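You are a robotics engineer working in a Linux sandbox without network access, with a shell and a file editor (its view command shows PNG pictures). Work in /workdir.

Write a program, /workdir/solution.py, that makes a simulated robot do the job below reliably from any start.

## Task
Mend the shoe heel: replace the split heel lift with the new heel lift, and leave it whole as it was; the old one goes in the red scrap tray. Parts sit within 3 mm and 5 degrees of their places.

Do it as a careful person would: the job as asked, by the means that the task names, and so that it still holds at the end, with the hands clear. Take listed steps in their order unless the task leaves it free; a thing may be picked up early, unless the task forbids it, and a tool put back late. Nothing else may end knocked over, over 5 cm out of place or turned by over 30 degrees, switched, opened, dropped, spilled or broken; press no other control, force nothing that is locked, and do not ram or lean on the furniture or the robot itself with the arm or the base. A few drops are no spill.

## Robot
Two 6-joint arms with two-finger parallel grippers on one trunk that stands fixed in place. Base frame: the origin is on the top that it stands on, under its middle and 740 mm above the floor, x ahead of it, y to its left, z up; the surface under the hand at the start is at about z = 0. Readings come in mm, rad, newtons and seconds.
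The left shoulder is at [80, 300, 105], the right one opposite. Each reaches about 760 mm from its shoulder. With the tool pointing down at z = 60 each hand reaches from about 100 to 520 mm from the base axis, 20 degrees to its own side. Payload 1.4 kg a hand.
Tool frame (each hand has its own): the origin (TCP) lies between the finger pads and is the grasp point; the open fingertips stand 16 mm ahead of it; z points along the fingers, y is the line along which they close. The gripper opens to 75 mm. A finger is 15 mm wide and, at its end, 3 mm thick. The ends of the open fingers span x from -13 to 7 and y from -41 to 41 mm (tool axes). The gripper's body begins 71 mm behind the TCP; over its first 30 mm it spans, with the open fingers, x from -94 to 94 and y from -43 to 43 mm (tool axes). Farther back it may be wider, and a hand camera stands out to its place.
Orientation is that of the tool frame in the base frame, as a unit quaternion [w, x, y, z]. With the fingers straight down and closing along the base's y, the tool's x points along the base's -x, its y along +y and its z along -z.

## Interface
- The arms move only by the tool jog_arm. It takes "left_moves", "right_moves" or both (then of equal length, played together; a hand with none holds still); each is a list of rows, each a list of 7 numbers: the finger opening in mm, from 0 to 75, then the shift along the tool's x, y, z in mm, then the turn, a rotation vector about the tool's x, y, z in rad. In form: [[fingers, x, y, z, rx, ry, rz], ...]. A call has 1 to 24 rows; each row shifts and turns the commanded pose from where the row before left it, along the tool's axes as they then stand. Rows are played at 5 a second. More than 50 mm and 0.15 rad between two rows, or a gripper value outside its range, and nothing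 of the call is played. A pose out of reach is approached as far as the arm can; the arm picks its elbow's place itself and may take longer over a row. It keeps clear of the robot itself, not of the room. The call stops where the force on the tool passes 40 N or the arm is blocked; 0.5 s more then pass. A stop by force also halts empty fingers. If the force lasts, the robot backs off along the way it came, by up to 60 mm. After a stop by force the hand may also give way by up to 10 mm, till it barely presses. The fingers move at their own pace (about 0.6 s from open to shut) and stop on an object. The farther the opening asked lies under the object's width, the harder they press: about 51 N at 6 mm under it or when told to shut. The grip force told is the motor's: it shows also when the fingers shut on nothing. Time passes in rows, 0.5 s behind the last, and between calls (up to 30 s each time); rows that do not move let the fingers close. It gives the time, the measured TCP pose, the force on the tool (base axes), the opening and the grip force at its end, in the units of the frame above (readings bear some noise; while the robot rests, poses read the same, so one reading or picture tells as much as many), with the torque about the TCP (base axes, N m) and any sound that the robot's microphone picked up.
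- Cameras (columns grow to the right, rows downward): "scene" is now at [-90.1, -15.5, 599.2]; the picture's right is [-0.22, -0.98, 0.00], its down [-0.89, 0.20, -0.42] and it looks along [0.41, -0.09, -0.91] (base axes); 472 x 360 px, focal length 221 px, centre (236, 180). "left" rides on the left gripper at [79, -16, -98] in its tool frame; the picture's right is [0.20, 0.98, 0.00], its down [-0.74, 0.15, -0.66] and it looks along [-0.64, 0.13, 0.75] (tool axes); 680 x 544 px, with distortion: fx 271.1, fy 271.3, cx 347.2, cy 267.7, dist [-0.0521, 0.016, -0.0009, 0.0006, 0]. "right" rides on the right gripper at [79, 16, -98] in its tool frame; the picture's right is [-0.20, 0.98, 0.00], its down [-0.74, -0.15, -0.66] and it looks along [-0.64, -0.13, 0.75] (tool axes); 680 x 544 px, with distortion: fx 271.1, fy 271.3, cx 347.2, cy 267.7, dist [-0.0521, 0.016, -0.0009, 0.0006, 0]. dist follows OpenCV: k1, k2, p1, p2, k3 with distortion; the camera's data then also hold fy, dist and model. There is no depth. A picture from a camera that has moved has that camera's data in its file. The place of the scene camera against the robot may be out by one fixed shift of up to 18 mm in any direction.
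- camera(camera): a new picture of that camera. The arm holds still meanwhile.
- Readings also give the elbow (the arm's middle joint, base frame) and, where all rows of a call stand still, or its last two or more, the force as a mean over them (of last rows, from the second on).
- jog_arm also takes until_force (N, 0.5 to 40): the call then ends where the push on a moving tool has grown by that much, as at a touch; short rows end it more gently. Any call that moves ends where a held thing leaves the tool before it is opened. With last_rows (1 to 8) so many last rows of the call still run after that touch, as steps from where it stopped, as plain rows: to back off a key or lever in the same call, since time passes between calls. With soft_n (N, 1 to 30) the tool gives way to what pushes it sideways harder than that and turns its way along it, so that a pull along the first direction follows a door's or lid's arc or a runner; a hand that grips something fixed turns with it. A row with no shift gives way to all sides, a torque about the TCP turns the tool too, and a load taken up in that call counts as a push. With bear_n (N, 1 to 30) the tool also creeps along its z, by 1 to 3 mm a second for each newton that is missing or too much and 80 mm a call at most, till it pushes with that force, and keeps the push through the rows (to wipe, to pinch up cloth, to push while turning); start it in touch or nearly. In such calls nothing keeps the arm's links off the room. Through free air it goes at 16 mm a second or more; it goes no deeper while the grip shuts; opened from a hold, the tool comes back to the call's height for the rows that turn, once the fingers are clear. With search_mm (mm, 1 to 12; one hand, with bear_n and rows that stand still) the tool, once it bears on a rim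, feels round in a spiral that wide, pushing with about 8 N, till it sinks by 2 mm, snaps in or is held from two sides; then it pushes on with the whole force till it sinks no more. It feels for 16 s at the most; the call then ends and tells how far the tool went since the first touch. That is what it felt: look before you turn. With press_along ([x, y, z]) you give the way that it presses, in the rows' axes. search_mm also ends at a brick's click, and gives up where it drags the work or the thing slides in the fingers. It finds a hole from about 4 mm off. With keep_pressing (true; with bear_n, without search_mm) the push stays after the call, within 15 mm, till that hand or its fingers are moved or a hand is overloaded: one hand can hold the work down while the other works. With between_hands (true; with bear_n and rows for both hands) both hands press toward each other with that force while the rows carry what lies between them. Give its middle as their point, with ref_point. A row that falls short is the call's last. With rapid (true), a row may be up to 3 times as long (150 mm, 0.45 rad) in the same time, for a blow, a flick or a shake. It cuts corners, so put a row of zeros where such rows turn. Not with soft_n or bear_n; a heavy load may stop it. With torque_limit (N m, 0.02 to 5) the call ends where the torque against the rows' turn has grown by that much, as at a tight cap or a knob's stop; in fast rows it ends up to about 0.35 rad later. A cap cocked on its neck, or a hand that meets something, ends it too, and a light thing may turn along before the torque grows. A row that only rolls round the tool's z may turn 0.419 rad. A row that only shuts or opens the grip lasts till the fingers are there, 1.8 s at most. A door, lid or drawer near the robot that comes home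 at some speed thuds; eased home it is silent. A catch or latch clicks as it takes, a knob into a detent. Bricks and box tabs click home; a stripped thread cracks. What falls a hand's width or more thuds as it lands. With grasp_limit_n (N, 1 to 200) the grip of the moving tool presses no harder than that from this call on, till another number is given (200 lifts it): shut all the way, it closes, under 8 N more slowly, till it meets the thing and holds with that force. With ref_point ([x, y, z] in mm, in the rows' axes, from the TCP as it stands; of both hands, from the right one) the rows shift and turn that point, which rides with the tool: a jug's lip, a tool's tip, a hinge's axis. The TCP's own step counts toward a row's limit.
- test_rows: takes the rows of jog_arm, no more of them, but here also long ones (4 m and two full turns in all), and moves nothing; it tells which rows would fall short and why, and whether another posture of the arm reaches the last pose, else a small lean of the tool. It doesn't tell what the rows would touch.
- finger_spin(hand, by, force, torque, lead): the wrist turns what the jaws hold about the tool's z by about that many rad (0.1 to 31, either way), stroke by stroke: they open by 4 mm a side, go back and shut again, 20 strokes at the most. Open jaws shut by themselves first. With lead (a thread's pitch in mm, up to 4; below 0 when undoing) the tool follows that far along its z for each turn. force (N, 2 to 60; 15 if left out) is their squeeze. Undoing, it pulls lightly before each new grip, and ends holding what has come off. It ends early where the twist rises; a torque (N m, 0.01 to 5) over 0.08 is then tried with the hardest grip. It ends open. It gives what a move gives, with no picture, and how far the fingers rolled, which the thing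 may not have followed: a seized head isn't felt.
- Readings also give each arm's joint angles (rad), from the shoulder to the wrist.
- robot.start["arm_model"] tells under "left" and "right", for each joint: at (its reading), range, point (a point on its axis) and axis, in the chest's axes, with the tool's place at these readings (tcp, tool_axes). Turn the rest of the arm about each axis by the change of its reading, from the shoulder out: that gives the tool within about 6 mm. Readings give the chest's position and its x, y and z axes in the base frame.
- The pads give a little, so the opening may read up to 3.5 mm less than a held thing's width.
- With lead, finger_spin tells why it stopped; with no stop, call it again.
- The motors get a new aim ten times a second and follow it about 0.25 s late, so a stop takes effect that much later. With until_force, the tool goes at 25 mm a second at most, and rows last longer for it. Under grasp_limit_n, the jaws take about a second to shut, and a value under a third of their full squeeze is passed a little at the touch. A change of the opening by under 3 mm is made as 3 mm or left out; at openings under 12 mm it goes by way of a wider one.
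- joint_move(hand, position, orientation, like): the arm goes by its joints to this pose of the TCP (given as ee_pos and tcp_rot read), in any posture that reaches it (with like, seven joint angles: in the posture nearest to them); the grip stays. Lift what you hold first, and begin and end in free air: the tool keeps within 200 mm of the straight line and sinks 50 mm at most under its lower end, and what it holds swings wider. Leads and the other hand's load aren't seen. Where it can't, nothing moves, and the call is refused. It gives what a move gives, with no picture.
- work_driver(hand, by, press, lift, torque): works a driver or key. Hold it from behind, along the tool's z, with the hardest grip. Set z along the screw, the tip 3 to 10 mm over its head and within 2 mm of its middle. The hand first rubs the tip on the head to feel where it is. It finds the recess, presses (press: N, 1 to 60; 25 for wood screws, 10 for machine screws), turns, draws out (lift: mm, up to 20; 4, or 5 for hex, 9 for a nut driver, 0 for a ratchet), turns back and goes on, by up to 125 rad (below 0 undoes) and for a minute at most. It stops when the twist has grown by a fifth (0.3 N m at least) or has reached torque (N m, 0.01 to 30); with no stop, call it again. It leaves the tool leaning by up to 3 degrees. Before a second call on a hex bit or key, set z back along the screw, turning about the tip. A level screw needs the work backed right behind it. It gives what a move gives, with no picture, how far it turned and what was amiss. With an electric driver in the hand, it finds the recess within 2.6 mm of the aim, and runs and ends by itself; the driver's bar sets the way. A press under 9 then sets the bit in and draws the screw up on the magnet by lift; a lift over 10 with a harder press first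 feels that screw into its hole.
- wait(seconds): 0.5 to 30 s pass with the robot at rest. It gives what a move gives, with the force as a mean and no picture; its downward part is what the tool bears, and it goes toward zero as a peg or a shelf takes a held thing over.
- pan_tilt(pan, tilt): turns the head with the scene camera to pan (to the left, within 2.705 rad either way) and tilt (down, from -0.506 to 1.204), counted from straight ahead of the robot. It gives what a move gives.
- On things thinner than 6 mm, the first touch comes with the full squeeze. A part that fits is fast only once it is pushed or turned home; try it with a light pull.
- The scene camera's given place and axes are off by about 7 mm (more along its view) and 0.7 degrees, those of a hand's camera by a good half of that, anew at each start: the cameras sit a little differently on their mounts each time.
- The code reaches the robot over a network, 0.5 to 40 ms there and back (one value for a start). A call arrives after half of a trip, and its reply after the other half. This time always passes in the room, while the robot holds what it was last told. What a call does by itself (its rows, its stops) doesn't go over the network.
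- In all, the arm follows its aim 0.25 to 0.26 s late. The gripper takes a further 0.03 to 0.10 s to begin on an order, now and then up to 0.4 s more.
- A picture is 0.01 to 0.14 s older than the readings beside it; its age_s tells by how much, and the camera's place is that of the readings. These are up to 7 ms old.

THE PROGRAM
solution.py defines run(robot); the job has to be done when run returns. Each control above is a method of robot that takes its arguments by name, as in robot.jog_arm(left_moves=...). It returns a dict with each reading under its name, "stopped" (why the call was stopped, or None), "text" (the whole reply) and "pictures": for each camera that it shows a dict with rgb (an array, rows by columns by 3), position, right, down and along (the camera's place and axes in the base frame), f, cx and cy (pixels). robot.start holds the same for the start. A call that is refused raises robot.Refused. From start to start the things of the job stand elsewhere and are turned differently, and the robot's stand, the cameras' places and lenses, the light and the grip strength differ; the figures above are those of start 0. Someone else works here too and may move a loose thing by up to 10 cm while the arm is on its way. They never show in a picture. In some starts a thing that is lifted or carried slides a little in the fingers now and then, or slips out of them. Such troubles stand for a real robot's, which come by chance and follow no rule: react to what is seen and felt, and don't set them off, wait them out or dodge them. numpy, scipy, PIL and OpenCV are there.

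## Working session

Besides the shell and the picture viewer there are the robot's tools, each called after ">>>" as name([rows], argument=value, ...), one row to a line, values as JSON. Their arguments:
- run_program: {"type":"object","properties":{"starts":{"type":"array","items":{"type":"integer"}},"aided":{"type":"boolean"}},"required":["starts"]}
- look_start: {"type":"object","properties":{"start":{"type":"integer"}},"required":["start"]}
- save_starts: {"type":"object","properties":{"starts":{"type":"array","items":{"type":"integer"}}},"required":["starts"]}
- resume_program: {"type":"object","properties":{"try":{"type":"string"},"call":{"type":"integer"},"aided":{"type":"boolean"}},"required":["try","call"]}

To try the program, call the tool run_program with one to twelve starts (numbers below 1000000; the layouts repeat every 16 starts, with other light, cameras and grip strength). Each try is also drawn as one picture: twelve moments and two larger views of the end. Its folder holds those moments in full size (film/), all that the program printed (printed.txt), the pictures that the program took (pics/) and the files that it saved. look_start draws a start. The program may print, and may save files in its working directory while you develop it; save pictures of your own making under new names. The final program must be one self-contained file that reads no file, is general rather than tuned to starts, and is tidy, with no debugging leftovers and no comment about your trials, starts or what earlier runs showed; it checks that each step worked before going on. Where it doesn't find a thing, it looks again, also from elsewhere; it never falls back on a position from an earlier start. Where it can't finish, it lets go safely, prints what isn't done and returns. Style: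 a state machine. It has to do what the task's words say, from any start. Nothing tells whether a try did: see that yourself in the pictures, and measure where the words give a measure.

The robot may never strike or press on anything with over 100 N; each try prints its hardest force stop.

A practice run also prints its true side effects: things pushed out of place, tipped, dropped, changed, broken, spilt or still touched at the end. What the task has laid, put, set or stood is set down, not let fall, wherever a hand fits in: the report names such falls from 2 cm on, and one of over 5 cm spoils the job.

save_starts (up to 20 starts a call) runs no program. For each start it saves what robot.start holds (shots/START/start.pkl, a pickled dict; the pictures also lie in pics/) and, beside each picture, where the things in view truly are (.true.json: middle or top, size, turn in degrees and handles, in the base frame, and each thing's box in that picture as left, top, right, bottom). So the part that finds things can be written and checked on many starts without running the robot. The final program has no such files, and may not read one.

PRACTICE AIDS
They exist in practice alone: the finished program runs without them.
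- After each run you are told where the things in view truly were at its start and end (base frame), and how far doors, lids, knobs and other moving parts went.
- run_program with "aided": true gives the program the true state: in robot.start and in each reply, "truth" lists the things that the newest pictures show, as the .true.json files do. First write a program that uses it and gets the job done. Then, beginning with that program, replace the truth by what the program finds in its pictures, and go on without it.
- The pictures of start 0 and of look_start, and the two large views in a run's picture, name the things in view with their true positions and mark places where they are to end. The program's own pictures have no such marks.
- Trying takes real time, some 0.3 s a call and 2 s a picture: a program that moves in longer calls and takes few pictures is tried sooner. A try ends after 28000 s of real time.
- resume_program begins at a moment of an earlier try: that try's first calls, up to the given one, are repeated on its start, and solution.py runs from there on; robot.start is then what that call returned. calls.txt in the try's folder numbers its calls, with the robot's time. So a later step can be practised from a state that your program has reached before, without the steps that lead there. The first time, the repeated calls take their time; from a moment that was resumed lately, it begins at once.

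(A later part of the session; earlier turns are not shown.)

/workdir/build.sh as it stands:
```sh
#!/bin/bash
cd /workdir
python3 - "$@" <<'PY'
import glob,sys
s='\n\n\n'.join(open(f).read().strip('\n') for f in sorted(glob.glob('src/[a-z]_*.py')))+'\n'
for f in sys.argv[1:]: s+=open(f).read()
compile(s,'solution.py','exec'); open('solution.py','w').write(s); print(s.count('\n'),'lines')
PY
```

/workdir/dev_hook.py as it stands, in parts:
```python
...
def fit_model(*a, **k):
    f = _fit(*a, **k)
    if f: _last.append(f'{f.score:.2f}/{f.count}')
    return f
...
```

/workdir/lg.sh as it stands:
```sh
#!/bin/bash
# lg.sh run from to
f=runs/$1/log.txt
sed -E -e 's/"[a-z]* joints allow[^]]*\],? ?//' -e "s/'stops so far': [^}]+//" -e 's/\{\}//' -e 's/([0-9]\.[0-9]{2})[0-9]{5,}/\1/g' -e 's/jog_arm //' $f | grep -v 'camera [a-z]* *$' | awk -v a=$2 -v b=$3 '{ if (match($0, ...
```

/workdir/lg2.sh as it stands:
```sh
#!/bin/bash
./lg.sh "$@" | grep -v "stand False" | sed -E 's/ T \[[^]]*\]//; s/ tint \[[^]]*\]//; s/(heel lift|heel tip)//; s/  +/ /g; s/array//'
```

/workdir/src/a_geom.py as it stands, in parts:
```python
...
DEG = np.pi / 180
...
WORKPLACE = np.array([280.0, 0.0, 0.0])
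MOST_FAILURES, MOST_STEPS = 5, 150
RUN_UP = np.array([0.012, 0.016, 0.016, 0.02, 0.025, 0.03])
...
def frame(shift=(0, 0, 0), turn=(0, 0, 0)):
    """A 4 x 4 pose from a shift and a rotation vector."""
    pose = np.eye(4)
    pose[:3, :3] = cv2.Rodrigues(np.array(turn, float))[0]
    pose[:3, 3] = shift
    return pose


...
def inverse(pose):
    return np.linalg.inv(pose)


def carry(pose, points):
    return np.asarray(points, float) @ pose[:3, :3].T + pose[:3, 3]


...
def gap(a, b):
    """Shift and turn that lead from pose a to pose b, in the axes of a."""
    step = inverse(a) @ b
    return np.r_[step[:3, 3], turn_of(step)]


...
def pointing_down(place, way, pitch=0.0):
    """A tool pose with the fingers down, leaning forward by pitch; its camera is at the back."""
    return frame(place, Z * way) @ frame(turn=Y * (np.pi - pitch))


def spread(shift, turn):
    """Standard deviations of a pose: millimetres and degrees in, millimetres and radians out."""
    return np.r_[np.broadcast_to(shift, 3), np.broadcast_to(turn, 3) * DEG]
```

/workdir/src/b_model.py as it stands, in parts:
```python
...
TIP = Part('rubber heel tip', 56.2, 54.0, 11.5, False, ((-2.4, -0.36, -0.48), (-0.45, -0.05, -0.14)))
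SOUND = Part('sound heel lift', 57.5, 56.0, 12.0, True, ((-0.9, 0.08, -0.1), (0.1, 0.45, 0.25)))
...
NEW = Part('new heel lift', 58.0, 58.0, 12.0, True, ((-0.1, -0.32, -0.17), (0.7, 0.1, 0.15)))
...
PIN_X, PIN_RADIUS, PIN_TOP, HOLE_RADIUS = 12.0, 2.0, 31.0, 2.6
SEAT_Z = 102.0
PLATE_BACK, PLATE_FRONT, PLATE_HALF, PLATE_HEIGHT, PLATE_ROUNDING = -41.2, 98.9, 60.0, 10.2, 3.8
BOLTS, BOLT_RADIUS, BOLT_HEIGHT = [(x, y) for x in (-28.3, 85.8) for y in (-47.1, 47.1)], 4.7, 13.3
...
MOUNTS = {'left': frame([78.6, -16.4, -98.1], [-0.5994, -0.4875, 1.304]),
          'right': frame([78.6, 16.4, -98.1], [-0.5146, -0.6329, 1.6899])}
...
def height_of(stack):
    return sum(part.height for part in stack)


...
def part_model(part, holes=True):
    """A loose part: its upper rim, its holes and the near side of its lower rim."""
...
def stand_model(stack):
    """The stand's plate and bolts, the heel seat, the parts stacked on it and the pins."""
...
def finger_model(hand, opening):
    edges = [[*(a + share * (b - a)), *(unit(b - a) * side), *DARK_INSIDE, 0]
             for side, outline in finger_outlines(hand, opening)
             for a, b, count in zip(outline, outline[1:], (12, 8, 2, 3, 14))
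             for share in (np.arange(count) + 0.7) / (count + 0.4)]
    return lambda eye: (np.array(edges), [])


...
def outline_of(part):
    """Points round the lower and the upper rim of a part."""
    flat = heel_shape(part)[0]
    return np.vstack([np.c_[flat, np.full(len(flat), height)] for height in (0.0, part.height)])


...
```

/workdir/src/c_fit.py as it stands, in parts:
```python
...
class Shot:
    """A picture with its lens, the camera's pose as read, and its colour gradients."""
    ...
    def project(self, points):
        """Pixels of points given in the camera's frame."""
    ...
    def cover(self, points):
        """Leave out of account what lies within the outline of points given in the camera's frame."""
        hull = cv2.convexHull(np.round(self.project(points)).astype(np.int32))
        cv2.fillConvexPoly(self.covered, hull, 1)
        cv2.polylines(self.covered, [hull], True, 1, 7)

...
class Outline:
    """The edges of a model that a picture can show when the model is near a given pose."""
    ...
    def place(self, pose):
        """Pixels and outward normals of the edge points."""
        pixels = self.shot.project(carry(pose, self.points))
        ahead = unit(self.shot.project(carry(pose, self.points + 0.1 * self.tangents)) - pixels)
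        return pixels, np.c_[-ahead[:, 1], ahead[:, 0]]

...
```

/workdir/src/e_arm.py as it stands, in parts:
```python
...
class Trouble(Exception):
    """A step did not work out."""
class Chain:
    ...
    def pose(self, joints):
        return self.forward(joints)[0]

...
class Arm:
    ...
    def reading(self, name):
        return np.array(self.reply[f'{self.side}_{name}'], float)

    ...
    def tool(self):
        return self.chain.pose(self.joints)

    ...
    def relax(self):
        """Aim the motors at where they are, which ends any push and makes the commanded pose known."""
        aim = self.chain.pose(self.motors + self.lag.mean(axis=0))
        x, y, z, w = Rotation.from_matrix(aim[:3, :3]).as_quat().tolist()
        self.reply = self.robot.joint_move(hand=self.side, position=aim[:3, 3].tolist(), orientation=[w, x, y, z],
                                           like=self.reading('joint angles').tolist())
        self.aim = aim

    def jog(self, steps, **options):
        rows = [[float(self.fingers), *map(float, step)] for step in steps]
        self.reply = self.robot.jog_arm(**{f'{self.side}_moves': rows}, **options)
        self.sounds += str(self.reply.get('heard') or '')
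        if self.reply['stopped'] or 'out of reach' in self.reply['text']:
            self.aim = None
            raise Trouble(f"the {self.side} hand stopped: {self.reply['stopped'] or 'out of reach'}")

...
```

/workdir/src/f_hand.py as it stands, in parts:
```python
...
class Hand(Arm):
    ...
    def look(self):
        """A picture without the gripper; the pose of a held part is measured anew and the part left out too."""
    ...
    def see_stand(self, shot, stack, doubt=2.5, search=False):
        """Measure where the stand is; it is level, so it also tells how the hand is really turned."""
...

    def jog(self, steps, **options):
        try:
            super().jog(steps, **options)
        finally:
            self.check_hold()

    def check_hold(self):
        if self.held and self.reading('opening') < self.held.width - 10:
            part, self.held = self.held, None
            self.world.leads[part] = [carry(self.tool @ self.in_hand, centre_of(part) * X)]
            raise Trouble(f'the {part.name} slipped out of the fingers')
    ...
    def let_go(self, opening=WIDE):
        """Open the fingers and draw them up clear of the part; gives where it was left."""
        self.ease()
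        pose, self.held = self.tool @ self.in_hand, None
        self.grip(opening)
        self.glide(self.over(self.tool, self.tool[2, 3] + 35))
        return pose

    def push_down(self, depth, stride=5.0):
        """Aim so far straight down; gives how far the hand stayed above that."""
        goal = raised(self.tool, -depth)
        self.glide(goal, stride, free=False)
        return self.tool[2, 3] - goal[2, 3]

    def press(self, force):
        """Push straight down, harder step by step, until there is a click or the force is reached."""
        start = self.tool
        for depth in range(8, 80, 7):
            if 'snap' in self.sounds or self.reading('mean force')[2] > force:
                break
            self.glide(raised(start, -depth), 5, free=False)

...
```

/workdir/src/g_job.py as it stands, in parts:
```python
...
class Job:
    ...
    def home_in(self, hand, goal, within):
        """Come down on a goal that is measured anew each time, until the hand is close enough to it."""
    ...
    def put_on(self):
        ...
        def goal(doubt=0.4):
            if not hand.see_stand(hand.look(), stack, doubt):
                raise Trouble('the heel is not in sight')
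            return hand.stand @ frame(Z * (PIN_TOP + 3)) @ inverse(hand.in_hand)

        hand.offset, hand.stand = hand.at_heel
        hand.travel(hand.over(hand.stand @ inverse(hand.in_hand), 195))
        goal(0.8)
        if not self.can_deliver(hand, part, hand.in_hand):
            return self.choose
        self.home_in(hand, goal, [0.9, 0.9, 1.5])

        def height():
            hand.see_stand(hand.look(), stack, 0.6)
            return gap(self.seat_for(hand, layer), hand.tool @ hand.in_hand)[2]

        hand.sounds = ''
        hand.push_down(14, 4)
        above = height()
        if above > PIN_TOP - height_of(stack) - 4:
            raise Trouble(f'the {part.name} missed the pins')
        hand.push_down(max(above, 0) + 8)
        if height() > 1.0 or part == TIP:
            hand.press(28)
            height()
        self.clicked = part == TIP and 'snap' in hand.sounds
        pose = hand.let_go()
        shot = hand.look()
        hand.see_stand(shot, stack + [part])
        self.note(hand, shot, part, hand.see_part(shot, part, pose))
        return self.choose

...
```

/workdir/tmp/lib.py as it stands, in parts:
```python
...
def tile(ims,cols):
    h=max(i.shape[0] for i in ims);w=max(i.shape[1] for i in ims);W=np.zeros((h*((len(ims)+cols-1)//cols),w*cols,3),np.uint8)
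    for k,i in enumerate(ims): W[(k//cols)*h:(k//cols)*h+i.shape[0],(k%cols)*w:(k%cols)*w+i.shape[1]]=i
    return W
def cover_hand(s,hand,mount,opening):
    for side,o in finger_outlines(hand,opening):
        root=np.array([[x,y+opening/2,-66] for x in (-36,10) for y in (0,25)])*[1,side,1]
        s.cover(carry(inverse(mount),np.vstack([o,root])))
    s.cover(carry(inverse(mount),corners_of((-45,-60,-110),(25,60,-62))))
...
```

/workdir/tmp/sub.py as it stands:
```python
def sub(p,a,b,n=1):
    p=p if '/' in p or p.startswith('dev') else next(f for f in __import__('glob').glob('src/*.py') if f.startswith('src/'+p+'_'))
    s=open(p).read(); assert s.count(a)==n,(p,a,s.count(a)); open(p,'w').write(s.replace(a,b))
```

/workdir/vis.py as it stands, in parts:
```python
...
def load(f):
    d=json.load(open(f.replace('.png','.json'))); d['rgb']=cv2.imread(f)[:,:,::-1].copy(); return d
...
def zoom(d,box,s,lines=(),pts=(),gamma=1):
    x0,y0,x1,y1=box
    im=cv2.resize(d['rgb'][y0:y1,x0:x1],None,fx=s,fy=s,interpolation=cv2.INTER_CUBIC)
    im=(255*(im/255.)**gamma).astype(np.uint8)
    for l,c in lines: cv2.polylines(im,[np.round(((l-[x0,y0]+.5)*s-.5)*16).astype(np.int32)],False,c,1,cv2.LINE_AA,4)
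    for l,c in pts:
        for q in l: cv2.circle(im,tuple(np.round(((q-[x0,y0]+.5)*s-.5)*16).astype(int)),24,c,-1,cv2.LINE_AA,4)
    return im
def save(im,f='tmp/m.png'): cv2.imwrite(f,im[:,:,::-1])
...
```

```bash
cd /workdir; ./lg2.sh 019_start1 170 215 | grep -v approach | cut -c1-150 | head -70; head -3 runs/019_start1/calls.txt; ls runs/019_start1/pics | wc -l
```

```text
 #170 242.1 left 18 [249.5, 172.3, 148.8] F [0.09, 0.36, 9.0] g 55.1 60.1 
 held sound 0.90/83 tips [ 3.9 -0.6 4.3] rot [ -0.2 -14.2 -0.5]
 stand True 0.97/107 [256.2 170.4 102. ] -89.3 off [ 0. -0.2 -0.4 -0.8 0.4 -0.1] held@stand [-0.3 -1.1 28.9] [ 0.5 -0. -0.2]
 #172 243.0 joint_move left 0 [249.3, 172.2, 149.1] F [0.3, 0.5, -1.1] g 55.1 59.4 
 held sound 0.90/83 tips [ 4. -0.6 4.2] rot [ -0.1 -14.3 -0.5]
 stand True 0.97/108 [255.4 170. 102. ] -89.5 off [ 0. -0.1 -0.3 -0.8 0.3 -0.1] held@stand [-0.6 -1. 29.2] [ 0.3 0.1 -0.2]
 #174 244.7 left 5 [250.5, 172.8, 164.1] F [-2.4, 0.67, -2.34] g 55.1 59.3 
 held sound 0.92/83 tips [ 3.8 -0.7 4.4] rot [ 0. -14.1 -0.4]
 stand True 0.96/115 [256.4 171.6 102. ] -89.2 off [ 0. -0.1 -0.3 -0.9 0.4 -0.1] held@stand [ 0.3 -0.5 43.9] [-0.2 0.3 -0.3]
 #176 246.4 left 5 [250.1, 173.1, 155.2] F [1.26, -1.54, 1.38] g 55.1 59.2 
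 held sound 0.89/83 tips [ 4.1 -0.6 4.2] rot [ 0.1 -14.2 -0.4]
 stand True 0.97/111 [256.1 171.6 102. ] -89.2 off [ 0. -0.1 -0.3 -0.7 0.4 -0.1] held@stand [-0.6 -0.9 35.2] [ 0.2 -0.1 -0.1]
 #178 248.3 left 6 [251.8, 172.5, 155.1] F [1.45, -1.29, 1.05] g 55.1 60.3 
 held sound 0.91/83 tips [ 3.9 -0.7 4.3] rot [ -0.1 -14.3 -0.5]
 stand True 0.97/109 [256. 171.7 102. ] -89.2 off [ 0. -0.1 -0.3 -0.7 0.4 -0.1] held@stand [ 0.1 0.8 34.9] [0.1 0.2 0.3]
 held sound 0.91/83 tips [ 3.9 -0.6 4.3] rot [ -0.2 -14.2 -0.6]
 stand True 0.97/109 [255.9 171.7 102. ] -89.2 off [ 0. -0.1 -0.3 -0.7 0.4 -0.1] held@stand [ 0.2 0.8 34.9] [0.1 0.2 0.4]
 #181 252.7 left 18 [251.1, 172.5, 148.9] F [0.54, 0.01, 8.12] g 55.1 59.9 
 held sound 0.90/83 tips [ 4. -0.6 4.2] rot [ -0.1 -14.3 -0.4]
 stand True 0.97/106 [255.7 171.1 102. ] -89.3 off [ 0. -0.1 -0.3 -0.8 0.3 -0.1] held@stand [-0.3 0.2 29. ] [0.2 0.2 0.1]
 #183 253.6 joint_move left 0 [251.1, 172.7, 149.1] F [-0.8, 0.0, 0.7] g 55.1 60.0 
 held sound 0.90/83 tips [ 4.2 -0.6 4.1] rot [ 0.1 -14.4 -0.4]
 stand True 0.97/106 [255.9 171.1 102. ] -89.2 off [ 0. -0.1 -0.3 -0.8 0.3 -0.1] held@stand [-0.5 0.3 29.1] [-0. 0.3 0.1]
 #185 255.3 left 5 [250.5, 172.9, 164.7] F [-1.68, 1.12, -2.27] g 55.1 60.7 
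 held sound 0.91/83 tips [ 3.7 -0.7 4.5] rot [ -0.1 -14. -0.4]
 stand True 0.96/115 [256.1 171. 102. ] -89.3 off [ 0. -0.1 -0.3 -0.8 0.4 -0.1] held@stand [-0.3 -0.2 44.4] [-0.1 0.1 0.2]
 #187 257.0 left 5 [248.9, 173.2, 153.7] F [1.66, -1.45, 0.83] g 55.1 59.6 
 held sound 0.89/83 tips [ 3.9 -0.7 4.3] rot [ -0. -14.1 -0.5]
 stand True 0.96/110 [255.8 171.3 102. ] -89.2 off [ 0. -0.1 -0.3 -0.8 0.5 -0.1] held@stand [-0.4 -2.1 33.2] [-0.1 -0.1 -0.1]
 #189 258.9 left 6 [249.5, 172.8, 153.5] F [1.38, -1.54, 0.92] g 55.1 59.5 
 held sound 0.90/83 tips [ 3.9 -0.7 4.4] rot [ -0.3 -14.1 -0.5]
 stand True 0.97/111 [255.9 171.4 102. ] -89.1 off [ 0. -0.1 -0.3 -0.8 0.4 -0.1] held@stand [-0. -1.5 33.5] [ 0.1 -0.2 0.1]
 #191 260.8 left 6 [249.6, 173.6, 154.1] F [1.4, -1.37, 1.05] g 55.1 60.1 
 held sound 0.91/83 tips [ 3.8 -0.7 4.4] rot [ 0. -14.1 -0.3]
 stand True 0.97/110 [255.6 171.5 102. ] -89.2 off [ 0. -0.1 -0.3 -0.8 0.5 -0.1] held@stand [-1. -1.4 33.9] [-0.3 -0.1 -0.2]
 held sound 0.90/83 tips [ 3.7 -0.7 4.4] rot [ -0.1 -14.1 -0.4]
 stand True 0.97/110 [255.7 171.4 102. ] -89.2 off [ 0. -0.1 -0.3 -0.8 0.4 -0.1] held@stand [-0.9 -1.4 33.8] [-0.2 -0.1 -0.1]
 #194 262.7 left 5 [249.3, 173.8, 148.9] F [1.26, -1.38, 4.0] g 55.1 59.7 
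 push (9, 4) 3.9 lag [ 1. -11. 24. -28. -0. 2.]
 held sound 0.91/83 tips [ 3.9 -0.6 4.3] rot [ -0. -14. -0.4]
 stand True 0.96/109 [256.7 170.9 102. ] -89.3 off [ 0. -0.1 -0.3 -0.8 0.3 -0.1] held@stand [-1.4 -2.1 28.9] [ 0.2 -0.4 -0. ]
 #196 271.9 left 2 [250.6, 169.8, 131.8] F [-0.53, 0.47, 8.21] g 55.1 59.7 {'stopped': 'stopped in row 2 (left hand): it sank and bears again, or is h
 held sound 0.81/83 0.69/68 0.82/83 0.81/83 0.61/83 0.55/84 tips [ 3.8 -0.6 4.3] rot [ -0.1 -14.2 -0.6]
 stand True 0.97/93 [256.6 170.2 102. ] -89.3 off [ 0. -0.1 -0.3 -1. 0.4 -0.1] held@stand [ 2.3 0.1 11.6] [ 1.6 -0.5 0.1]
 #198 273.1 joint_move left 0 [250.8, 170.1, 131.9] F [0.1, 0.5, -0.1] g 55.1 59.4 
 held sound 0.84/83 0.72/76 0.84/83 0.84/83 0.83/83 0.50/84 tips [ 3.9 -0.6 4.3] rot [ -0.3 -14.1 -0.6]
 stand True 0.97/95 [256.8 170.4 102. ] -89.2 off [ 0. -0.1 -0.3 -1. 0.4 -0.1] held@stand [ 2.3 0.2 11.5] [ 1.8 -0.6 0.2]
 held sound 0.84/83 0.73/78 0.81/82 0.84/83 0.63/83 0.55/84 tips [ 3.9 -0.6 4.2] rot [ -0.3 -14.2 -0.6]
 stand True 0.97/95 [256.8 170.5 102. ] -89.2 off [ 0. -0.1 -0.3 -1. 0.5 -0.1] held@stand [ 2.2 0.1 11.6] [ 1.8 -0.5 0.1]
 #201 275.9 left 7 [251.2, 169.8, 165.1] F [-1.44, 1.09, -2.5] g 55.1 60.0 
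 held sound 0.92/83 tips [ 3.9 -0.6 4.3] rot [ -0.1 -14.1 -0.5]
 stand True 0.95/121 [256.1 171. 102. ] -89.4 off [ 0. -0.1 -0.3 -0.8 0.4 -0.1] held@stand [ 2.9 0.9 44.9] [ 1.5 -0.4 0. ]
 #203 277.6 left 5 [251.3, 169.7, 154.7] F [1.28, -1.71, 1.08] g 55.1 59.5 
 held sound 0.90/83 tips [ 4. -0.6 4.2] rot [ -0.2 -14.2 -0.5]
 stand True 0.96/110 [256.1 171.8 102. ] -89.2 off [ 0. -0.1 -0.2 -0.8 0.5 -0.1] held@stand [ 2.7 -0.1 34.3] [ 0.1 0.4 -0.2]
 held sound 0.91/83 tips [ 3.9 -0.6 4.3] rot [ -0. -14.1 -0.4]
 stand True 0.96/110 [256.2 171.8 102. ] -89.2 off [ 0. -0.1 -0.2 -0.9 0.4 -0.1] held@stand [ 3.1 -0. 34.1] [ 0.1 0.4 -0.3]
 #206 279.4 left 5 [250.9, 169.8, 146.7] F [1.53, -0.9, 1.81] g 55.1 59.5 
 push (9, 4) 0.7 lag [ -2. -14. 15. -19. 0. 1.]
 held sound 0.91/83 tips [ 4. -0.6 4.2] rot [ 0. -14.2 -0.3]
 stand True 0.96/108 [256.1 170.6 101.9] -89.3 off [ 0. -0.1 -0.3 -0.8 0.4 -0.1] held@stand [ 2.3 -0.2 26.5] [ 0.2 0.2 -0.4]
 #208 298.1 left 2 [250.3, 169.4, 132.0] F [0.27, 0.71, 8.8] g 55.1 59.6 {'the left tool went since the first touch': [0.1, 0.4, 1.1]}
 held sound 0.85/83 0.67/72 0.85/83 0.85/83 0.63/83 0.54/84 tips [ 3.8 -0.6 4.3] rot [ -0.5 -14.2 -0.7]
 stand True 0.98/97 [257.4 168.6 102. ] -89.5 off [ 0. -0.2 -0.3 -1.1 0.4 -0.1] held@stand [ 2.2 0.5 12.5] [ 3.8 -1.7 0.8]
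 #210 299.2 joint_move left 0 [250.6, 169.9, 132.4] F [-0.2, 0.4, 0.1] g 55.1 59.8 
 held sound 0.84/83 0.69/74 0.73/81 0.84/83 0.62/83 0.48/83 tips [ 3.8 -0.6 4.3] rot [ -0.2 -14.1 -0.4]
 stand True 0.97/97 [258.1 169.2 102. ] -89.4 off [ 0. -0.1 -0.3 -1.2 0.4 -0.1] held@stand [ 2. 0.4 12.6] [ 3.6 -1.8 0.6]
 held sound 0.86/83 tips [ 3.8 -0.7 4.4] rot [ -0.3 -14.1 -0.5]
 stand True 0.98/97 [257.9 169.2 102. ] -89.3 off [ 0. -0.1 -0.3 -1.2 0.4 -0.1] held@stand [ 2.1 0.5 12.6] [ 3.6 -1.8 0.7]
 #213 301.7 left 7 [250.9, 170.0, 164.6] F [-1.55, 1.18, -2.27] g 55.1 59.9 
1 0.8 s joint_move
2 2.8 s jog_arm
3 3.6 s joint_move
104
```

```bash
cd /workdir; cat > tmp/t.py <<'E'
exec(open('tmp/lib.py').read())
from PIL import Image
fs=sorted(glob.glob('runs/019_start1/pics/*_left.png'),key=lambda f:int(os.path.basename(f).split('_')[0]))
calls=[l.split() for l in open('runs/019_start1/calls.txt')]
ns=[int(c[0]) for c in calls if c[-1]=='camera' and int(c[0])>147]
print(len(fs),len(ns),fs[:3])
P=dict(zip(ns[::-1],fs[::-1]))
s0=Shot(vis.load('runs/018_start1/pics/000_left.png')); mount=inverse(fit_model(s0,finger_model('left',75),inverse(MOUNTS['left']),spread(4,.4),20).pose)
ims=[]
for n,z in ((186,44),(182,29),(207,26),(200,12)):
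    s=Shot(vis.load(P[n])); s1=Shot(vis.load(P[n]))
    ih=inverse(pointing_down((4,0,4.3),0,14*DEG)@frame(-Z*16))
    f=fit_model(s,part_model(SOUND),inverse(mount)@ih,spread(3,4),12)
    o=Outline(s,part_model(SOUND),f.pose); px=o.place(f.pose)[0]
    s.cover(carry(f.pose,outline_of(SOUND))); cover_hand(s,'left',mount,55)
    g=fit_model(s,stand_model([NEW]),f.pose@frame(-Z*z),spread(3,1.5),14,20)
    o=Outline(s,stand_model([NEW]),g.pose); qx=o.place(g.pose)[0]
    pins=s.project(carry(g.pose,[[x,0,z] for x in (-12,12) for z in (12,31)]))
    print(n,gap(g.pose,f.pose)*[1,1,1,57,57,57])
    ims.append(vis.zoom(vis.load(P[n]),(270,90,440,300),4.2,pts=[(px,(0,255,0)),(qx,(0,255,255)),(pins,(255,0,0))],gamma=.6))
Image.fromarray(tile(ims,2)).save('tmp/m.png')
E
python3 - < tmp/t.py
```

```text
52 51 ['runs/019_start1/pics/176_left.png', 'runs/019_start1/pics/180_left.png', 'runs/019_start1/pics/181_left.png']
186 [-0.24 -0.16 44.35 -0.12  0.1   0.14]
182 [-0.31  0.23 29.01  0.14  0.21  0.12]
207 [ 2.28 -0.18 26.57  0.23  0.18 -0.43]
200 [ 2.2   0.15 11.67  1.76 -0.49  0.12]
```

View /workdir/tmp/m.png

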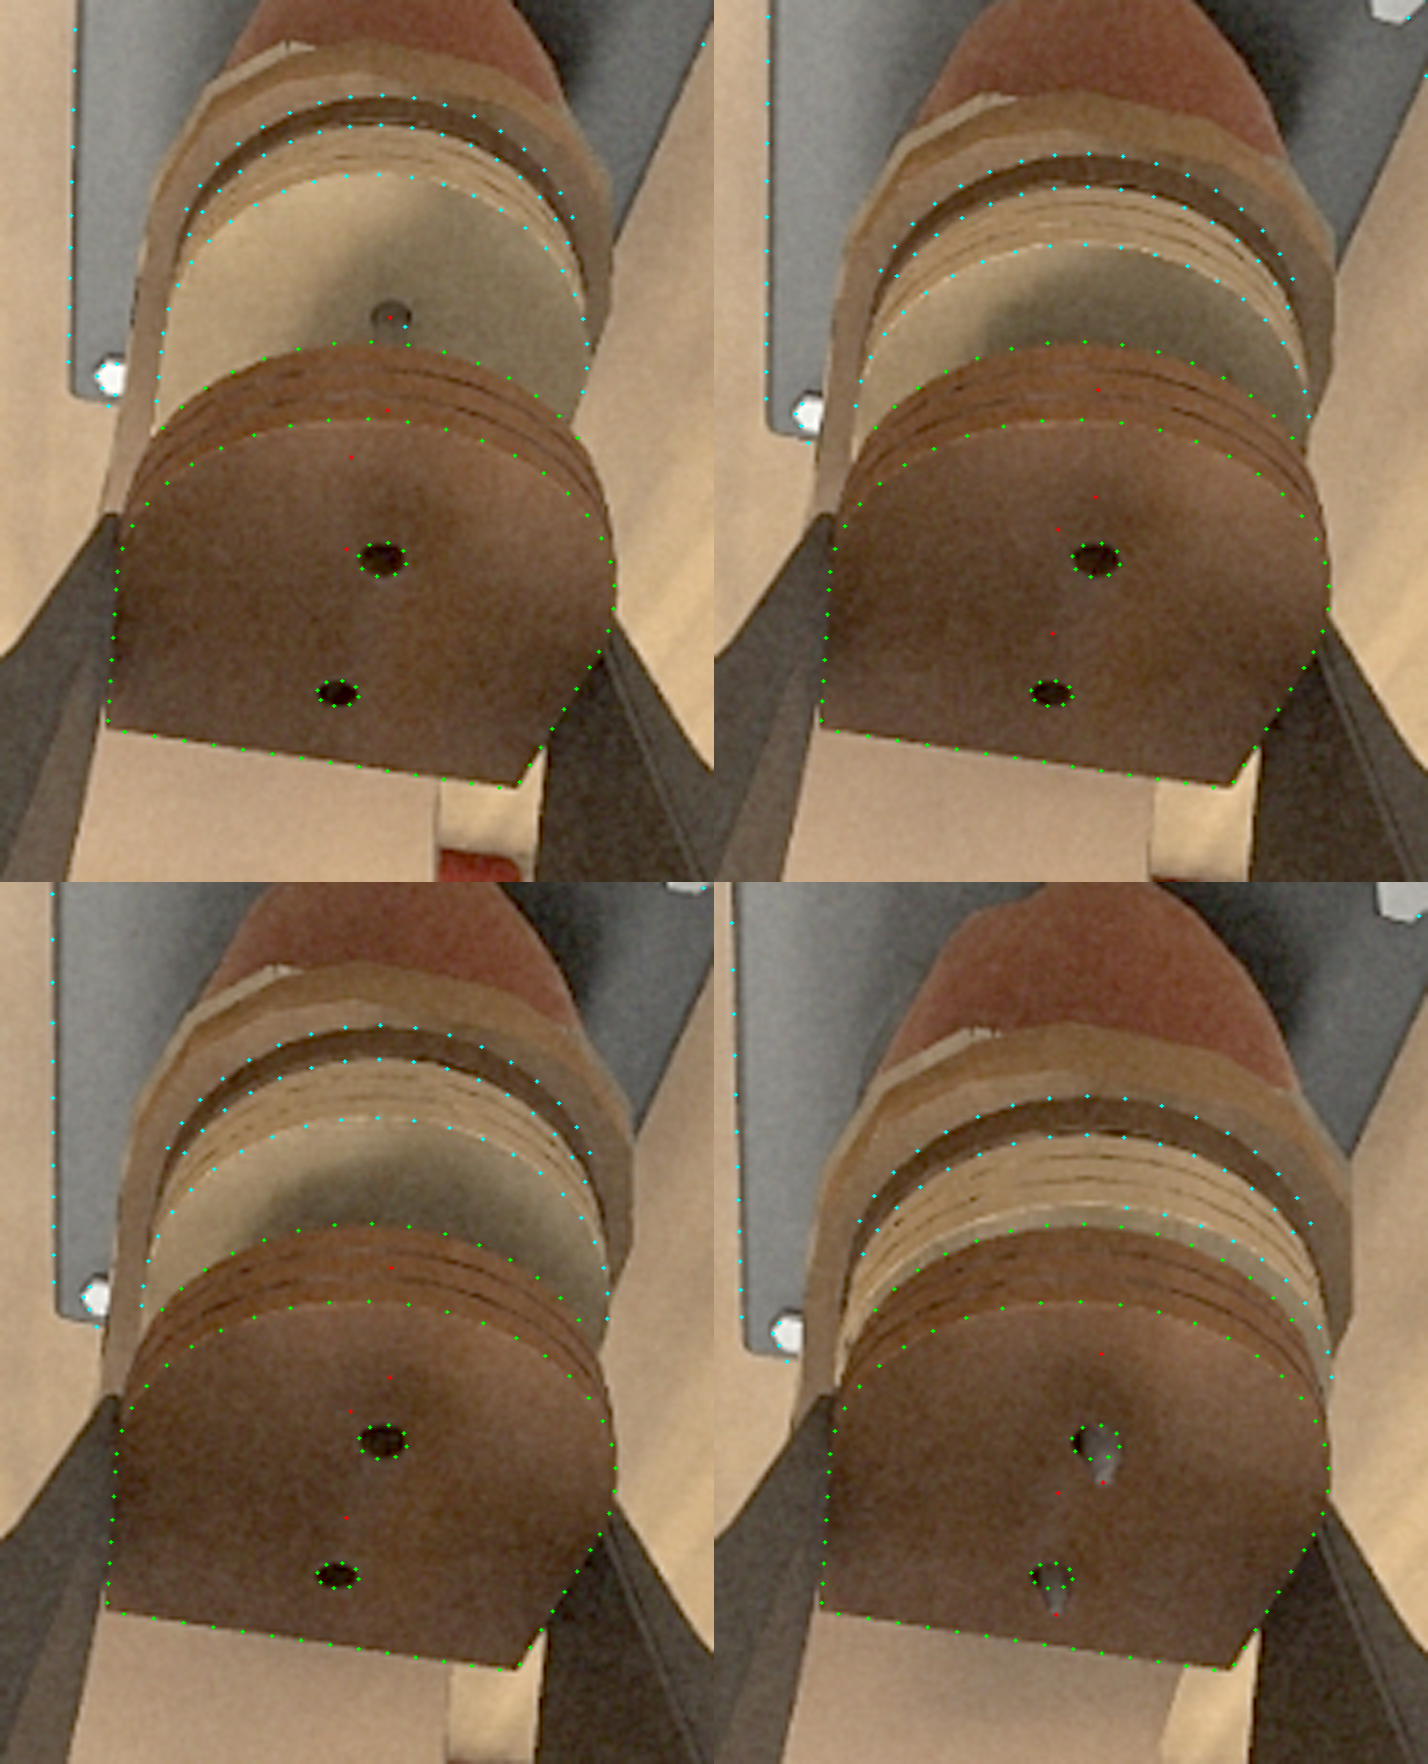

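```bash
cd /workdir; python3 - <<'E'
exec(open('tmp/sub.py').read())
s=open('src/g_job.py').read()
a=s.index("        self.home_in(hand, goal, [0.9, 0.9, 1.5])"); b=s.index("        pose = hand.let_go()\n        shot = hand.look()")
s=s[:a]+'''        self.home_in(hand, goal, [1.0, 1.0, 1.8])

        def height():
            hand.see_stand(hand.look(), stack, 0.6)
            return gap(hand.stand, hand.tool @ hand.in_hand)[2]

        hand.sounds = ''
        hand.push_down(12, 1.5)
        above = height()
        if above > ON_PINS:
            hand.feel_down()
            above = height()
        if above > ON_PINS:
            raise Trouble(f'the {part.name} missed the pins')
        hand.push_down(max(above - height_of(stack), 0) + 8)
        if height() > height_of(stack) + 2.5 or part == TIP:
            hand.press(28)
            height()
        self.clicked = part == TIP and 'snap' in hand.sounds
'''+s[b:]
s=s.replace("frame(Z * (PIN_TOP + 3)) @ inverse(hand.in_hand)","frame([0.5, 0, PIN_TOP + 2.5]) @ inverse(hand.in_hand)")
open('src/g_job.py','w').write(s)
sub('b',"SEAT_Z = 102.0\n","SEAT_Z, ON_PINS = 102.0, 27.5\n")
sub('f',"    def press(self, force):",'''    def feel_down(self):
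        """Feel round in a small spiral until the held part sinks."""
        down = self.tool[:3, :3].T @ -Z
        self.aim = None
        self.send(np.zeros((2, 6)), bear_n=10, search_mm=4, press_along=down.tolist())
        self.relax()

    def press(self, force):''')
sub('e','''    def jog(self, steps, **options):
        rows''','''    def send(self, steps, **options):
        rows''')
sub('e','''or '')
        if self.reply['stopped']''','''or '')

    def jog(self, steps):
        self.send(steps)
        if self.reply['stopped']''')
sub('f','''    def jog(self, steps, **options):
        try:
            super().jog(steps, **options)
        finally:
            self.check_hold()

    def check_hold(self):
        if self.held and self.reading('opening') < self.held.width - 10:
            part, self.held = self.held, None
''','''    def send(self, steps, **options):
        super().send(steps, **options)
        if self.held and self.reading('opening') < self.held.width - 10:
            part, self.held, self.aim = self.held, None, None
''')
sub('a',"MOST_FAILURES, MOST_STEPS = 5, 150","MOST_FAILURES, MOST_STEPS = 5, 70")
E
./build.sh dev_hook.py
```

```text
1453 lines
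```

>>> run_program(starts=[2,3,4,6], aided=true)

```text
start 2: the program ran to its end; ended at 306 s after 209 calls; force stops 0; side effects: none; picture: runs/020_start2/film.png
truly, at the start (base frame, mm): new heel lift middle [195.0, 198.0, 6.0], turned 155.0 degrees; sound heel lift middle [250.0, 71.0, 120.0], turned -90.0 degrees; rubber heel tip middle [250.0, 70.0, 132.0], turned -90.0 degrees; split heel lift middle [250.0, 71.0, 108.0], turned -90.0 degrees; red scrap tray top [320.0, -300.0, 4.0], turned -90.0 degrees; red scrap tray middle [320.0, -300.0, 15.0], turned -90.0 degrees; narrow heel lift middle [312.0, 350.0, 22.0], turned 0.0 degrees; lift board middle [310.0, 300.0, 8.0], turned -90.0 degrees; leaflet middle [607.0, 388.0, 133.0], turned -104.0 degrees; mended loafer middle [578.0, -387.0, 44.0], turned -82.0 degrees; mended loafer middle [682.0, -373.0, 44.0], turned -82.0 degrees
truly, at the end (base frame, mm): new heel lift middle [250.0, 71.0, 108.0], turned -90.0 degrees; sound heel lift middle [250.0, 70.0, 120.0], turned -90.0 degrees; rubber heel tip middle [250.0, 70.0, 133.0], turned -92.0 degrees; split heel lift middle [322.0, -302.0, 10.0], turned 180.0 degrees; red scrap tray top [320.0, -300.0, 4.0], turned -90.0 degrees; narrow heel lift middle [312.0, 350.0, 22.0], turned 0.0 degrees
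take_off: the fingers did not close on the split heel lift
The heel is mended and the split lift lies in the tray.
survey:rubber#0 take_off:rubber#10 park:rubber#22 take_off:sound#31 park:sound#43 take_off:split#52! recover:split#66 take_off:split#69 scrap:split#82 pick_up:new#95 park:new#107 pick_up:new#116 put_on:new#127 pick_up:sound#143 put_on:sound#155 pick_up:rubber#170 put_on:rubber#182 pick_up:rubber#206 press_home:#208 finish:#208

start 3: the program ran to its end; ended at 238 s after 159 calls; force stops 4, the hardest at 44 N; side effects: none; picture: runs/020_start3/film.png
truly, at the start (base frame, mm): new heel lift middle [187.0, 155.0, 6.0], turned -6.0 degrees; sound heel lift middle [250.0, 71.0, 120.0], turned -90.0 degrees; rubber heel tip middle [250.0, 70.0, 132.0], turned -90.0 degrees; split heel lift middle [250.0, 71.0, 108.0], turned -90.0 degrees; red scrap tray top [320.0, -300.0, 4.0], turned -90.0 degrees; red scrap tray middle [320.0, -300.0, 15.0], turned -90.0 degrees; narrow heel lift middle [312.0, 350.0, 22.0], turned 0.0 degrees; lift board middle [310.0, 300.0, 8.0], turned -90.0 degrees; leaflet middle [588.0, 236.0, 133.0], turned -81.0 degrees; mended loafer middle [578.0, -387.0, 44.0], turned -82.0 degrees; mended loafer middle [682.0, -373.0, 44.0], turned -82.0 degrees
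truly, at the end (base frame, mm): new heel lift middle [187.0, 155.0, 6.0], turned -6.0 degrees; split heel lift middle [318.0, -305.0, 10.0], turned 178.0 degrees; red scrap tray top [320.0, -300.0, 4.0], turned -90.0 degrees; lift board middle [310.0, 300.0, 8.0], turned -90.0 degrees; narrow heel lift middle [312.0, 350.0, 22.0], turned 0.0 degrees; leaflet middle [588.0, 236.0, 133.0], turned -81.0 degrees
pick_up: the left hand stopped: stopped in row 5 (left hand): the force on the tool passed its limit at 44 N (the readings are from after the stop); the commanded pose is now the measured one
pick_up: the left hand stopped: stopped in row 5 (left hand): the force on the tool passed its limit at 42 N (the readings are from after the stop); the commanded pose is now the measured one
pick_up: the left hand stopped: stopped in row 5 (left hand): the force on the tool passed its limit at 42 N (the readings are from after the stop); the commanded pose is now the measured one
pick_up: the left hand stopped: stopped in row 5 (left hand): the force on the tool passed its limit at 44 N (the readings are from after the stop); the commanded pose is now the measured one
pick_up: the left hand stopped: out of reach
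pick_up: the left hand stopped: out of reach
Not done.
survey:rubber#0 take_off:rubber#10 park:rubber#22 take_off:sound#31 park:sound#43 take_off:split#53 scrap:split#74 pick_up:new#87! recover:new#102 pick_up:new#105! recover:new#114 pick_up:new#117! recover:new#126 pick_up:new#129! recover:new#140 pick_up:new#143! recover:new#149 pick_up:new#152!

start 4: the program ran to its end; ended at 270 s after 193 calls; force stops 0; side effects: none; picture: runs/020_start4/film.png
truly, at the start (base frame, mm): new heel lift middle [184.0, 164.0, 6.0], turned -144.0 degrees; sound heel lift middle [250.0, 71.0, 120.0], turned -90.0 degrees; rubber heel tip middle [250.0, 70.0, 132.0], turned -90.0 degrees; split heel lift middle [250.0, 71.0, 108.0], turned -90.0 degrees; red scrap tray top [320.0, -300.0, 4.0], turned -90.0 degrees; red scrap tray middle [320.0, -300.0, 15.0], turned -90.0 degrees; narrow heel lift middle [312.0, 350.0, 22.0], turned 0.0 degrees; lift board middle [310.0, 300.0, 8.0], turned -90.0 degrees; leaflet middle [585.0, 238.0, 133.0], turned -94.0 degrees; mended loafer middle [578.0, -387.0, 44.0], turned -82.0 degrees; mended loafer middle [682.0, -373.0, 44.0], turned -82.0 degrees
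truly, at the end (base frame, mm): new heel lift middle [250.0, 71.0, 108.0], turned -89.0 degrees; sound heel lift middle [250.0, 70.0, 120.0], turned -89.0 degrees; rubber heel tip middle [250.0, 70.0, 133.0], turned -88.0 degrees; split heel lift middle [323.0, -302.0, 10.0], turned 179.0 degrees; red scrap tray top [320.0, -300.0, 4.0], turned -90.0 degrees; narrow heel lift middle [312.0, 350.0, 22.0], turned 0.0 degrees; lift board middle [310.0, 300.0, 8.0], turned -90.0 degrees
The heel is mended and the split lift lies in the tray.
survey:rubber#0 take_off:rubber#10 park:rubber#22 take_off:sound#32 park:sound#44 take_off:split#53 scrap:split#72 pick_up:new#85 put_on:new#97 pick_up:sound#114 put_on:sound#130 pick_up:rubber#151 put_on:rubber#163 press_home:#191 finish:#191

start 6: the program ran to its end; ended at 295 s after 212 calls; force stops 0; side effects: none; picture: runs/020_start6/film.png
truly, at the start (base frame, mm): new heel lift middle [371.0, 175.0, 10.0], turned 174.0 degrees; sound heel lift middle [200.0, 21.0, 120.0], turned -90.0 degrees; rubber heel tip middle [200.0, 20.0, 132.0], turned -90.0 degrees; split heel lift middle [200.0, 21.0, 108.0], turned -90.0 degrees; red scrap tray top [270.0, -350.0, 4.0], turned -90.0 degrees; red scrap tray middle [270.0, -350.0, 15.0], turned -90.0 degrees; narrow heel lift middle [252.0, 200.0, 22.0], turned 36.0 degrees; leaflet middle [569.0, 178.0, 133.0], turned -82.0 degrees; lift board middle [281.0, 159.0, 8.0], turned -54.0 degrees; mended loafer middle [528.0, -437.0, 44.0], turned -82.0 degrees; mended loafer middle [632.0, -423.0, 44.0], turned -82.0 degrees
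truly, at the end (base frame, mm): new heel lift middle [200.0, 21.0, 108.0], turned -90.0 degrees; sound heel lift middle [199.0, 21.0, 120.0], turned -90.0 degrees; rubber heel tip middle [200.0, 20.0, 132.0], turned -90.0 degrees; split heel lift middle [270.0, -351.0, 10.0], turned 165.0 degrees; red scrap tray top [270.0, -350.0, 4.0], turned -90.0 degrees; red scrap tray middle [270.0, -350.0, 15.0], turned -90.0 degrees
park: the rubber heel tip slipped out of the fingers
park: the sound heel lift slipped out of the fingers
The heel is mended and the split lift lies in the tray.
survey:rubber#0 take_off:rubber#10 park:rubber#24! recover:sound#29 take_off:sound#32 park:sound#43! recover:split#48 take_off:split#51 scrap:split#72 pick_up:new#84 park:new#96 pick_up:new#105 put_on:new#118 search:sound#132 pick_up:sound#140 put_on:sound#153 search:rubber#167 pick_up:rubber#175 put_on:rubber#188 finish:#210
```

```bash
cd /workdir; for r in "020_start2 187 209" "020_start4 170 193" "020_start6 195 212"; do ./lg2.sh $r | grep -v "approach" | sed -E 's/off \[[^]]*\]//; s/lag \[.*//' | cut -c1-170; echo; done
```

```text
 #187 271.6 left 6 [245.9, 74.1, 158.8] F [1.85, -2.72, 1.21] g 52.8 55.1 
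 held rubber 0.90/68 tips [ 1.9 -0.5 6.5] rot [ 0.2 -13.2 0.3]
 stand True 0.97/125 [258.5 76.8 102.1] -87.8  held@stand [-1.1 -2.4 35.5] [0.4 1.5 0.3]
 #189 273.3 left 5 [248.1, 72.6, 156.5] F [1.68, -2.76, 1.07] g 53.2 55.0 
 held rubber 0.88/67 tips [ 3. -0.6 5.4] rot [ 0.3 -14.2 0.5]
 stand True 0.96/125 [257.9 77. 102. ] -87.8  held@stand [-0.4 -0. 35.2] [-0. 1.1 -0.2]
 #191 276.3 left 11 [248.4, 72.3, 149.5] F [0.86, -1.39, 6.48] g 53.2 55.0 
 push (12, 1.5) 5.0 
 held rubber 0.85/67 0.86/65 0.86/65 0.86/67 0.71/68 0.67/68 tips [ 5.1 -0.3 10. ] rot [0.9 4.8 0.9]
 stand True 0.97/104 [257.4 76.5 102. ] -87.9  held@stand [ 1.1 0. 22.7] [ -0.2 -18.4 -0.7]
 #193 278.0 left 4 [248.3, 72.4, 149.4] F [1.54, -1.66, 4.51] g 53.2 54.8 
 push (8,) 7.7 
 held rubber 0.85/66 tips [ 5.3 -0.4 9.4] rot [1.3 3.7 1.3]
 stand True 0.97/106 [257.5 76.4 102. ] -87.9  held@stand [ 0.6 0.2 23.2] [ 0. -18. -1.3]
 #195 279.6 left 4 [248.2, 72.6, 149.4] F [1.32, -1.62, 4.74] g 53.2 55.3 
 #196 281.3 left 6 [247.9, 72.4, 148.4] F [-0.71, 0.29, 14.76] g 53.2 55.2 
 #197 283.3 left 7 [247.5, 72.1, 148.1] F [-1.08, 1.14, 18.71] g 53.2 55.5 
 #198 285.5 left 8 [247.7, 72.4, 147.9] F [-2.26, 2.02, 20.76] g 53.2 55.4 
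 #199 287.8 left 9 [247.8, 70.6, 142.6] F [-1.47, 1.36, 23.21] g 53.2 55.1 
 #200 290.6 left 11 [247.4, 71.3, 139.6] F [-2.05, 2.21, 25.26] g 53.2 55.4 
 #201 293.6 left 12 [247.1, 70.8, 138.3] F [-1.75, 3.1, 29.02] g 53.2 55.3 
 held rubber 0.85/67 0.86/58 0.90/55 0.89/67 0.89/67 0.79/67 tips [10.1 0.3 6.4] rot [-0.2 19.6 -0.3]
 stand True 0.96/93 [258.3 73.9 101.6] -87.9  held@stand [ 1.7 0.6 18. ] [ 4.3 -38.4 -0.5]
 #203 295.3 left 4 [247.3, 70.1, 144.9] F [-0.93, 1.21, 6.4] g 53.2 54.8 
 #204 296.7 left 3 [247.9, 69.4, 145.7] F [-0.11, 0.39, 0.63] g 74.9 0.1 
 #205 298.4 left 6 [248.5, 69.2, 181.6] F [-1.63, 1.81, -1.8] g 74.9 0.0 
 stand True 0.96/173 [256.2 75.8 102.5] -87.9  
 part rubber 0.91/52 (([257.1, 76.3, 123.6]), -87, 39, [-1.5, -0.15, -0.23])
== pick_up rubber t=298.4 #206
 #207 300.8 left 8 [248.2, 92.5, 206.3] F [-0.47, -0.72, -1.75] g 74.9 0.1 
 stand True 0.85/165 [258.4 74.7 102.1] -87.5  
 inspect rubber [257.1 76.3 123.6] True 0.98/74 0.80/70 0.75/38 0.73/38 
== press_home t=300.8 #208
== finish t=300.8 #208
 #209 306.3 left 23 [-7.2, 568.0, 184.6] F [0.02, -0.56, 0.55] g 74.9 0.1 

 #170 235.6 left 5 [245.9, 58.4, 163.9] F [1.12, -2.08, 1.57] g 53.1 50.0 
 held rubber 0.89/67 tips [ 3.7 -0.5 4.3] rot [ 0.8 -15.2 -0.1]
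 stand True 0.97/124 [240.6 72.4 102. ] -89.4  held@stand [ 0.9 -0.7 36.5] [ 0.3 1.2 -0.4]
 #172 237.3 left 5 [246.4, 57.7, 161.5] F [1.26, -2.28, 1.51] g 53.1 49.9 
 held rubber 0.87/67 tips [ 3.9 -0.5 4. ] rot [ 0.7 -15.7 -0.2]
 stand True 0.96/123 [240.1 72.6 102. ] -89.4  held@stand [ 1.6 -0.5 34.5] [ 0.1 0.6 -0.2]
 #174 239.0 left 5 [247.1, 58.7, 159.9] F [1.12, -2.5, 1.52] g 53.1 50.3 
 held rubber 0.86/67 tips [ 3.9 -0.5 4.1] rot [ 0.7 -15.6 -0.2]
 stand True 0.97/124 [240.4 72.1 102. ] -89.4  held@stand [ 0.9 0.2 32.6] [ 0.1 0. -0.1]
 #176 241.9 left 11 [246.7, 57.8, 151.7] F [1.03, -1.4, 6.88] g 53.1 49.6 
 push (12, 1.5) 4.3 
 held rubber 0.87/67 tips [ 3.9 -0.5 4.1] rot [ 0.9 -15.5 -0. ]
 stand True 0.95/118 [239.5 71.7 102. ] -89.5  held@stand [ 1.2 0.6 25. ] [ 0.1 -0.3 -0.4]
 #178 243.4 left 4 [246.4, 58.0, 152.7] F [0.98, -1.44, 5.91] g 53.1 50.0 
 push (np.float64(9.01),) 9.0 
 held rubber 0.88/67 tips [ 4. -0.5 4.5] rot [ 0.6 -14.2 -0.2]
 stand True 0.97/112 [239.5 71.8 102. ] -89.4  held@stand [ 1.3 0.6 24.9] [ 1.2 -2.7 -0.2]
 #180 244.8 left 4 [246.6, 58.6, 152.7] F [0.57, -0.95, 7.89] g 53.1 50.3 
 #181 246.4 left 5 [245.9, 57.6, 151.1] F [-0.25, 0.31, 14.73] g 53.1 50.2 
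 #182 248.3 left 7 [245.8, 57.7, 151.0] F [-0.89, 1.43, 19.09] g 53.1 50.3 
 #183 250.4 left 8 [245.5, 57.6, 150.8] F [-1.75, 2.09, 21.53] g 53.1 50.1 
 #184 252.8 left 9 [245.2, 58.8, 148.1] F [-2.21, 3.08, 24.76] g 53.1 49.6 
 #185 255.5 left 11 [244.7, 58.8, 146.6] F [-2.39, 4.5, 27.82] g 53.1 50.0 
 #186 258.5 left 12 [244.2, 58.4, 146.3] F [-2.67, 6.39, 32.55] g 53.1 50.0 
 held rubber 0.90/67 tips [ 3.6 -0.5 4.2] rot [ 0.8 -18.4 -0.3]
 stand True 0.95/115 [240.2 70. 101.6] -89.4  held@stand [ 2.5 1. 24.8] [ 4.2 -2.6 0.2]
 #188 259.9 left 4 [244.7, 58.1, 153.9] F [-0.18, 1.51, 8.59] g 53.1 49.7 
 #189 261.3 left 3 [248.2, 57.2, 155.0] F [-0.01, 0.57, 2.04] g 75.0 0.1 
 #190 263.0 left 6 [248.8, 57.5, 190.2] F [-1.09, 2.3, -2.04] g 75.0 0.1 
 stand True 0.97/155 [240.5 70.6 102.6] -89.4  
 part rubber 0.96/68 (([240.5, 70.5, 126.8]), -87, 0, [-1.38, -0.18, -0.27])
== press_home t=263.0 #191
== finish t=263.0 #191
 #192 268.5 left 24 [47.4, 597.4, 191.7] F [0.6, -1.2, -2.3] g 75.0 0.0 
 #193 269.9 left 4 [-16.8, 588.1, 193.2] F [0.37, -0.79, -0.47] g 75.0 0.1 

 #195 272.0 left 5 [205.1, 24.1, 158.2] F [1.3, -2.52, 1.76] g 53.1 52.1 
 held rubber 0.91/66 tips [ 5.1 -0.4 6.7] rot [-0.3 -9.6 -0.3]
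 stand True 0.94/117 [211.9 23. 102.1] -88.4  held@stand [ 1.7 0.6 32.6] [0.3 0.1 0.1]
 #197 273.9 left 6 [204.4, 24.7, 160.1] F [1.32, -3.04, 1.3] g 53.1 51.9 
 held rubber 0.92/66 tips [ 5.3 -0.4 6.4] rot [-0.4 -9.8 -0.3]
 stand True 0.94/120 [212.7 22.7 102. ] -88.3  held@stand [ 0.4 -0.3 34.8] [0.2 0.3 0.1]
 #199 276.7 left 10 [204.9, 24.0, 148.1] F [1.19, -2.22, 4.97] g 53.1 52.3 
 push (12, 1.5) -0.5 
 held rubber 0.90/66 tips [ 5.3 -0.6 5.6] rot [-0.3 -8.8 -0.1]
 stand True 0.96/99 [211.8 21.9 102. ] -88.4  held@stand [ 0.9 0.3 23.7] [ 0.2 -0.5 -0.1]
 #201 278.2 left 4 [204.7, 24.1, 148.1] F [1.37, -2.71, 5.76] g 53.1 51.7 
 push (8,) 8.5 
 held rubber 0.91/66 tips [ 5.4 -0.5 5.5] rot [-0.2 -8.9 -0.1]
 stand True 0.96/98 [211.8 21.7 102. ] -88.5  held@stand [ 0.9 0.3 24.1] [ 0.6 -1.5 -0.1]
 #203 279.7 left 4 [204.4, 24.2, 148.3] F [1.14, -2.41, 5.46] g 53.1 52.2 
 #204 281.4 left 6 [204.3, 23.8, 146.7] F [0.22, -0.58, 14.97] g 53.1 52.7 
 #205 283.4 left 7 [203.6, 23.7, 145.4] F [2.15, -0.06, 18.85] g 53.1 51.8 {'heard': 'snap'}
 held rubber 0.88/67 tips [ 5.7 -0.5 5.2] rot [ 0.5 -11.3 -0.1]
 stand True 0.95/98 [211.1 21. 101.9] -88.6  held@stand [ 0.8 0.3 22.9] [ 0.6 -1.3 -0.1]
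 #207 284.7 left 3 [203.6, 24.1, 146.3] F [1.25, -0.08, 1.63] g 53.1 51.8 
 #208 286.1 left 3 [204.6, 23.8, 146.5] F [0.48, 0.49, 0.55] g 75.0 0.3 
 #209 287.9 left 6 [205.9, 22.4, 181.6] F [-1.39, 2.44, -1.58] g 75.0 0.1 
 stand True 0.96/169 [211.3 22. 102. ] -88.6  
 part rubber 0.97/66 (([211.3, 22.2, 126.2]), -89, 0, [-1.5, -0.18, -0.27])
== finish t=287.9 #210
 #211 293.6 left 24 [53.3, 575.0, 186.3] F [-0.4, 2.9, 2.2] g 75.0 0.0 
 #212 295.0 left 4 [-9.2, 563.5, 187.3] F [-0.78, 1.7, 0.83] g 75.0 0.0 
```

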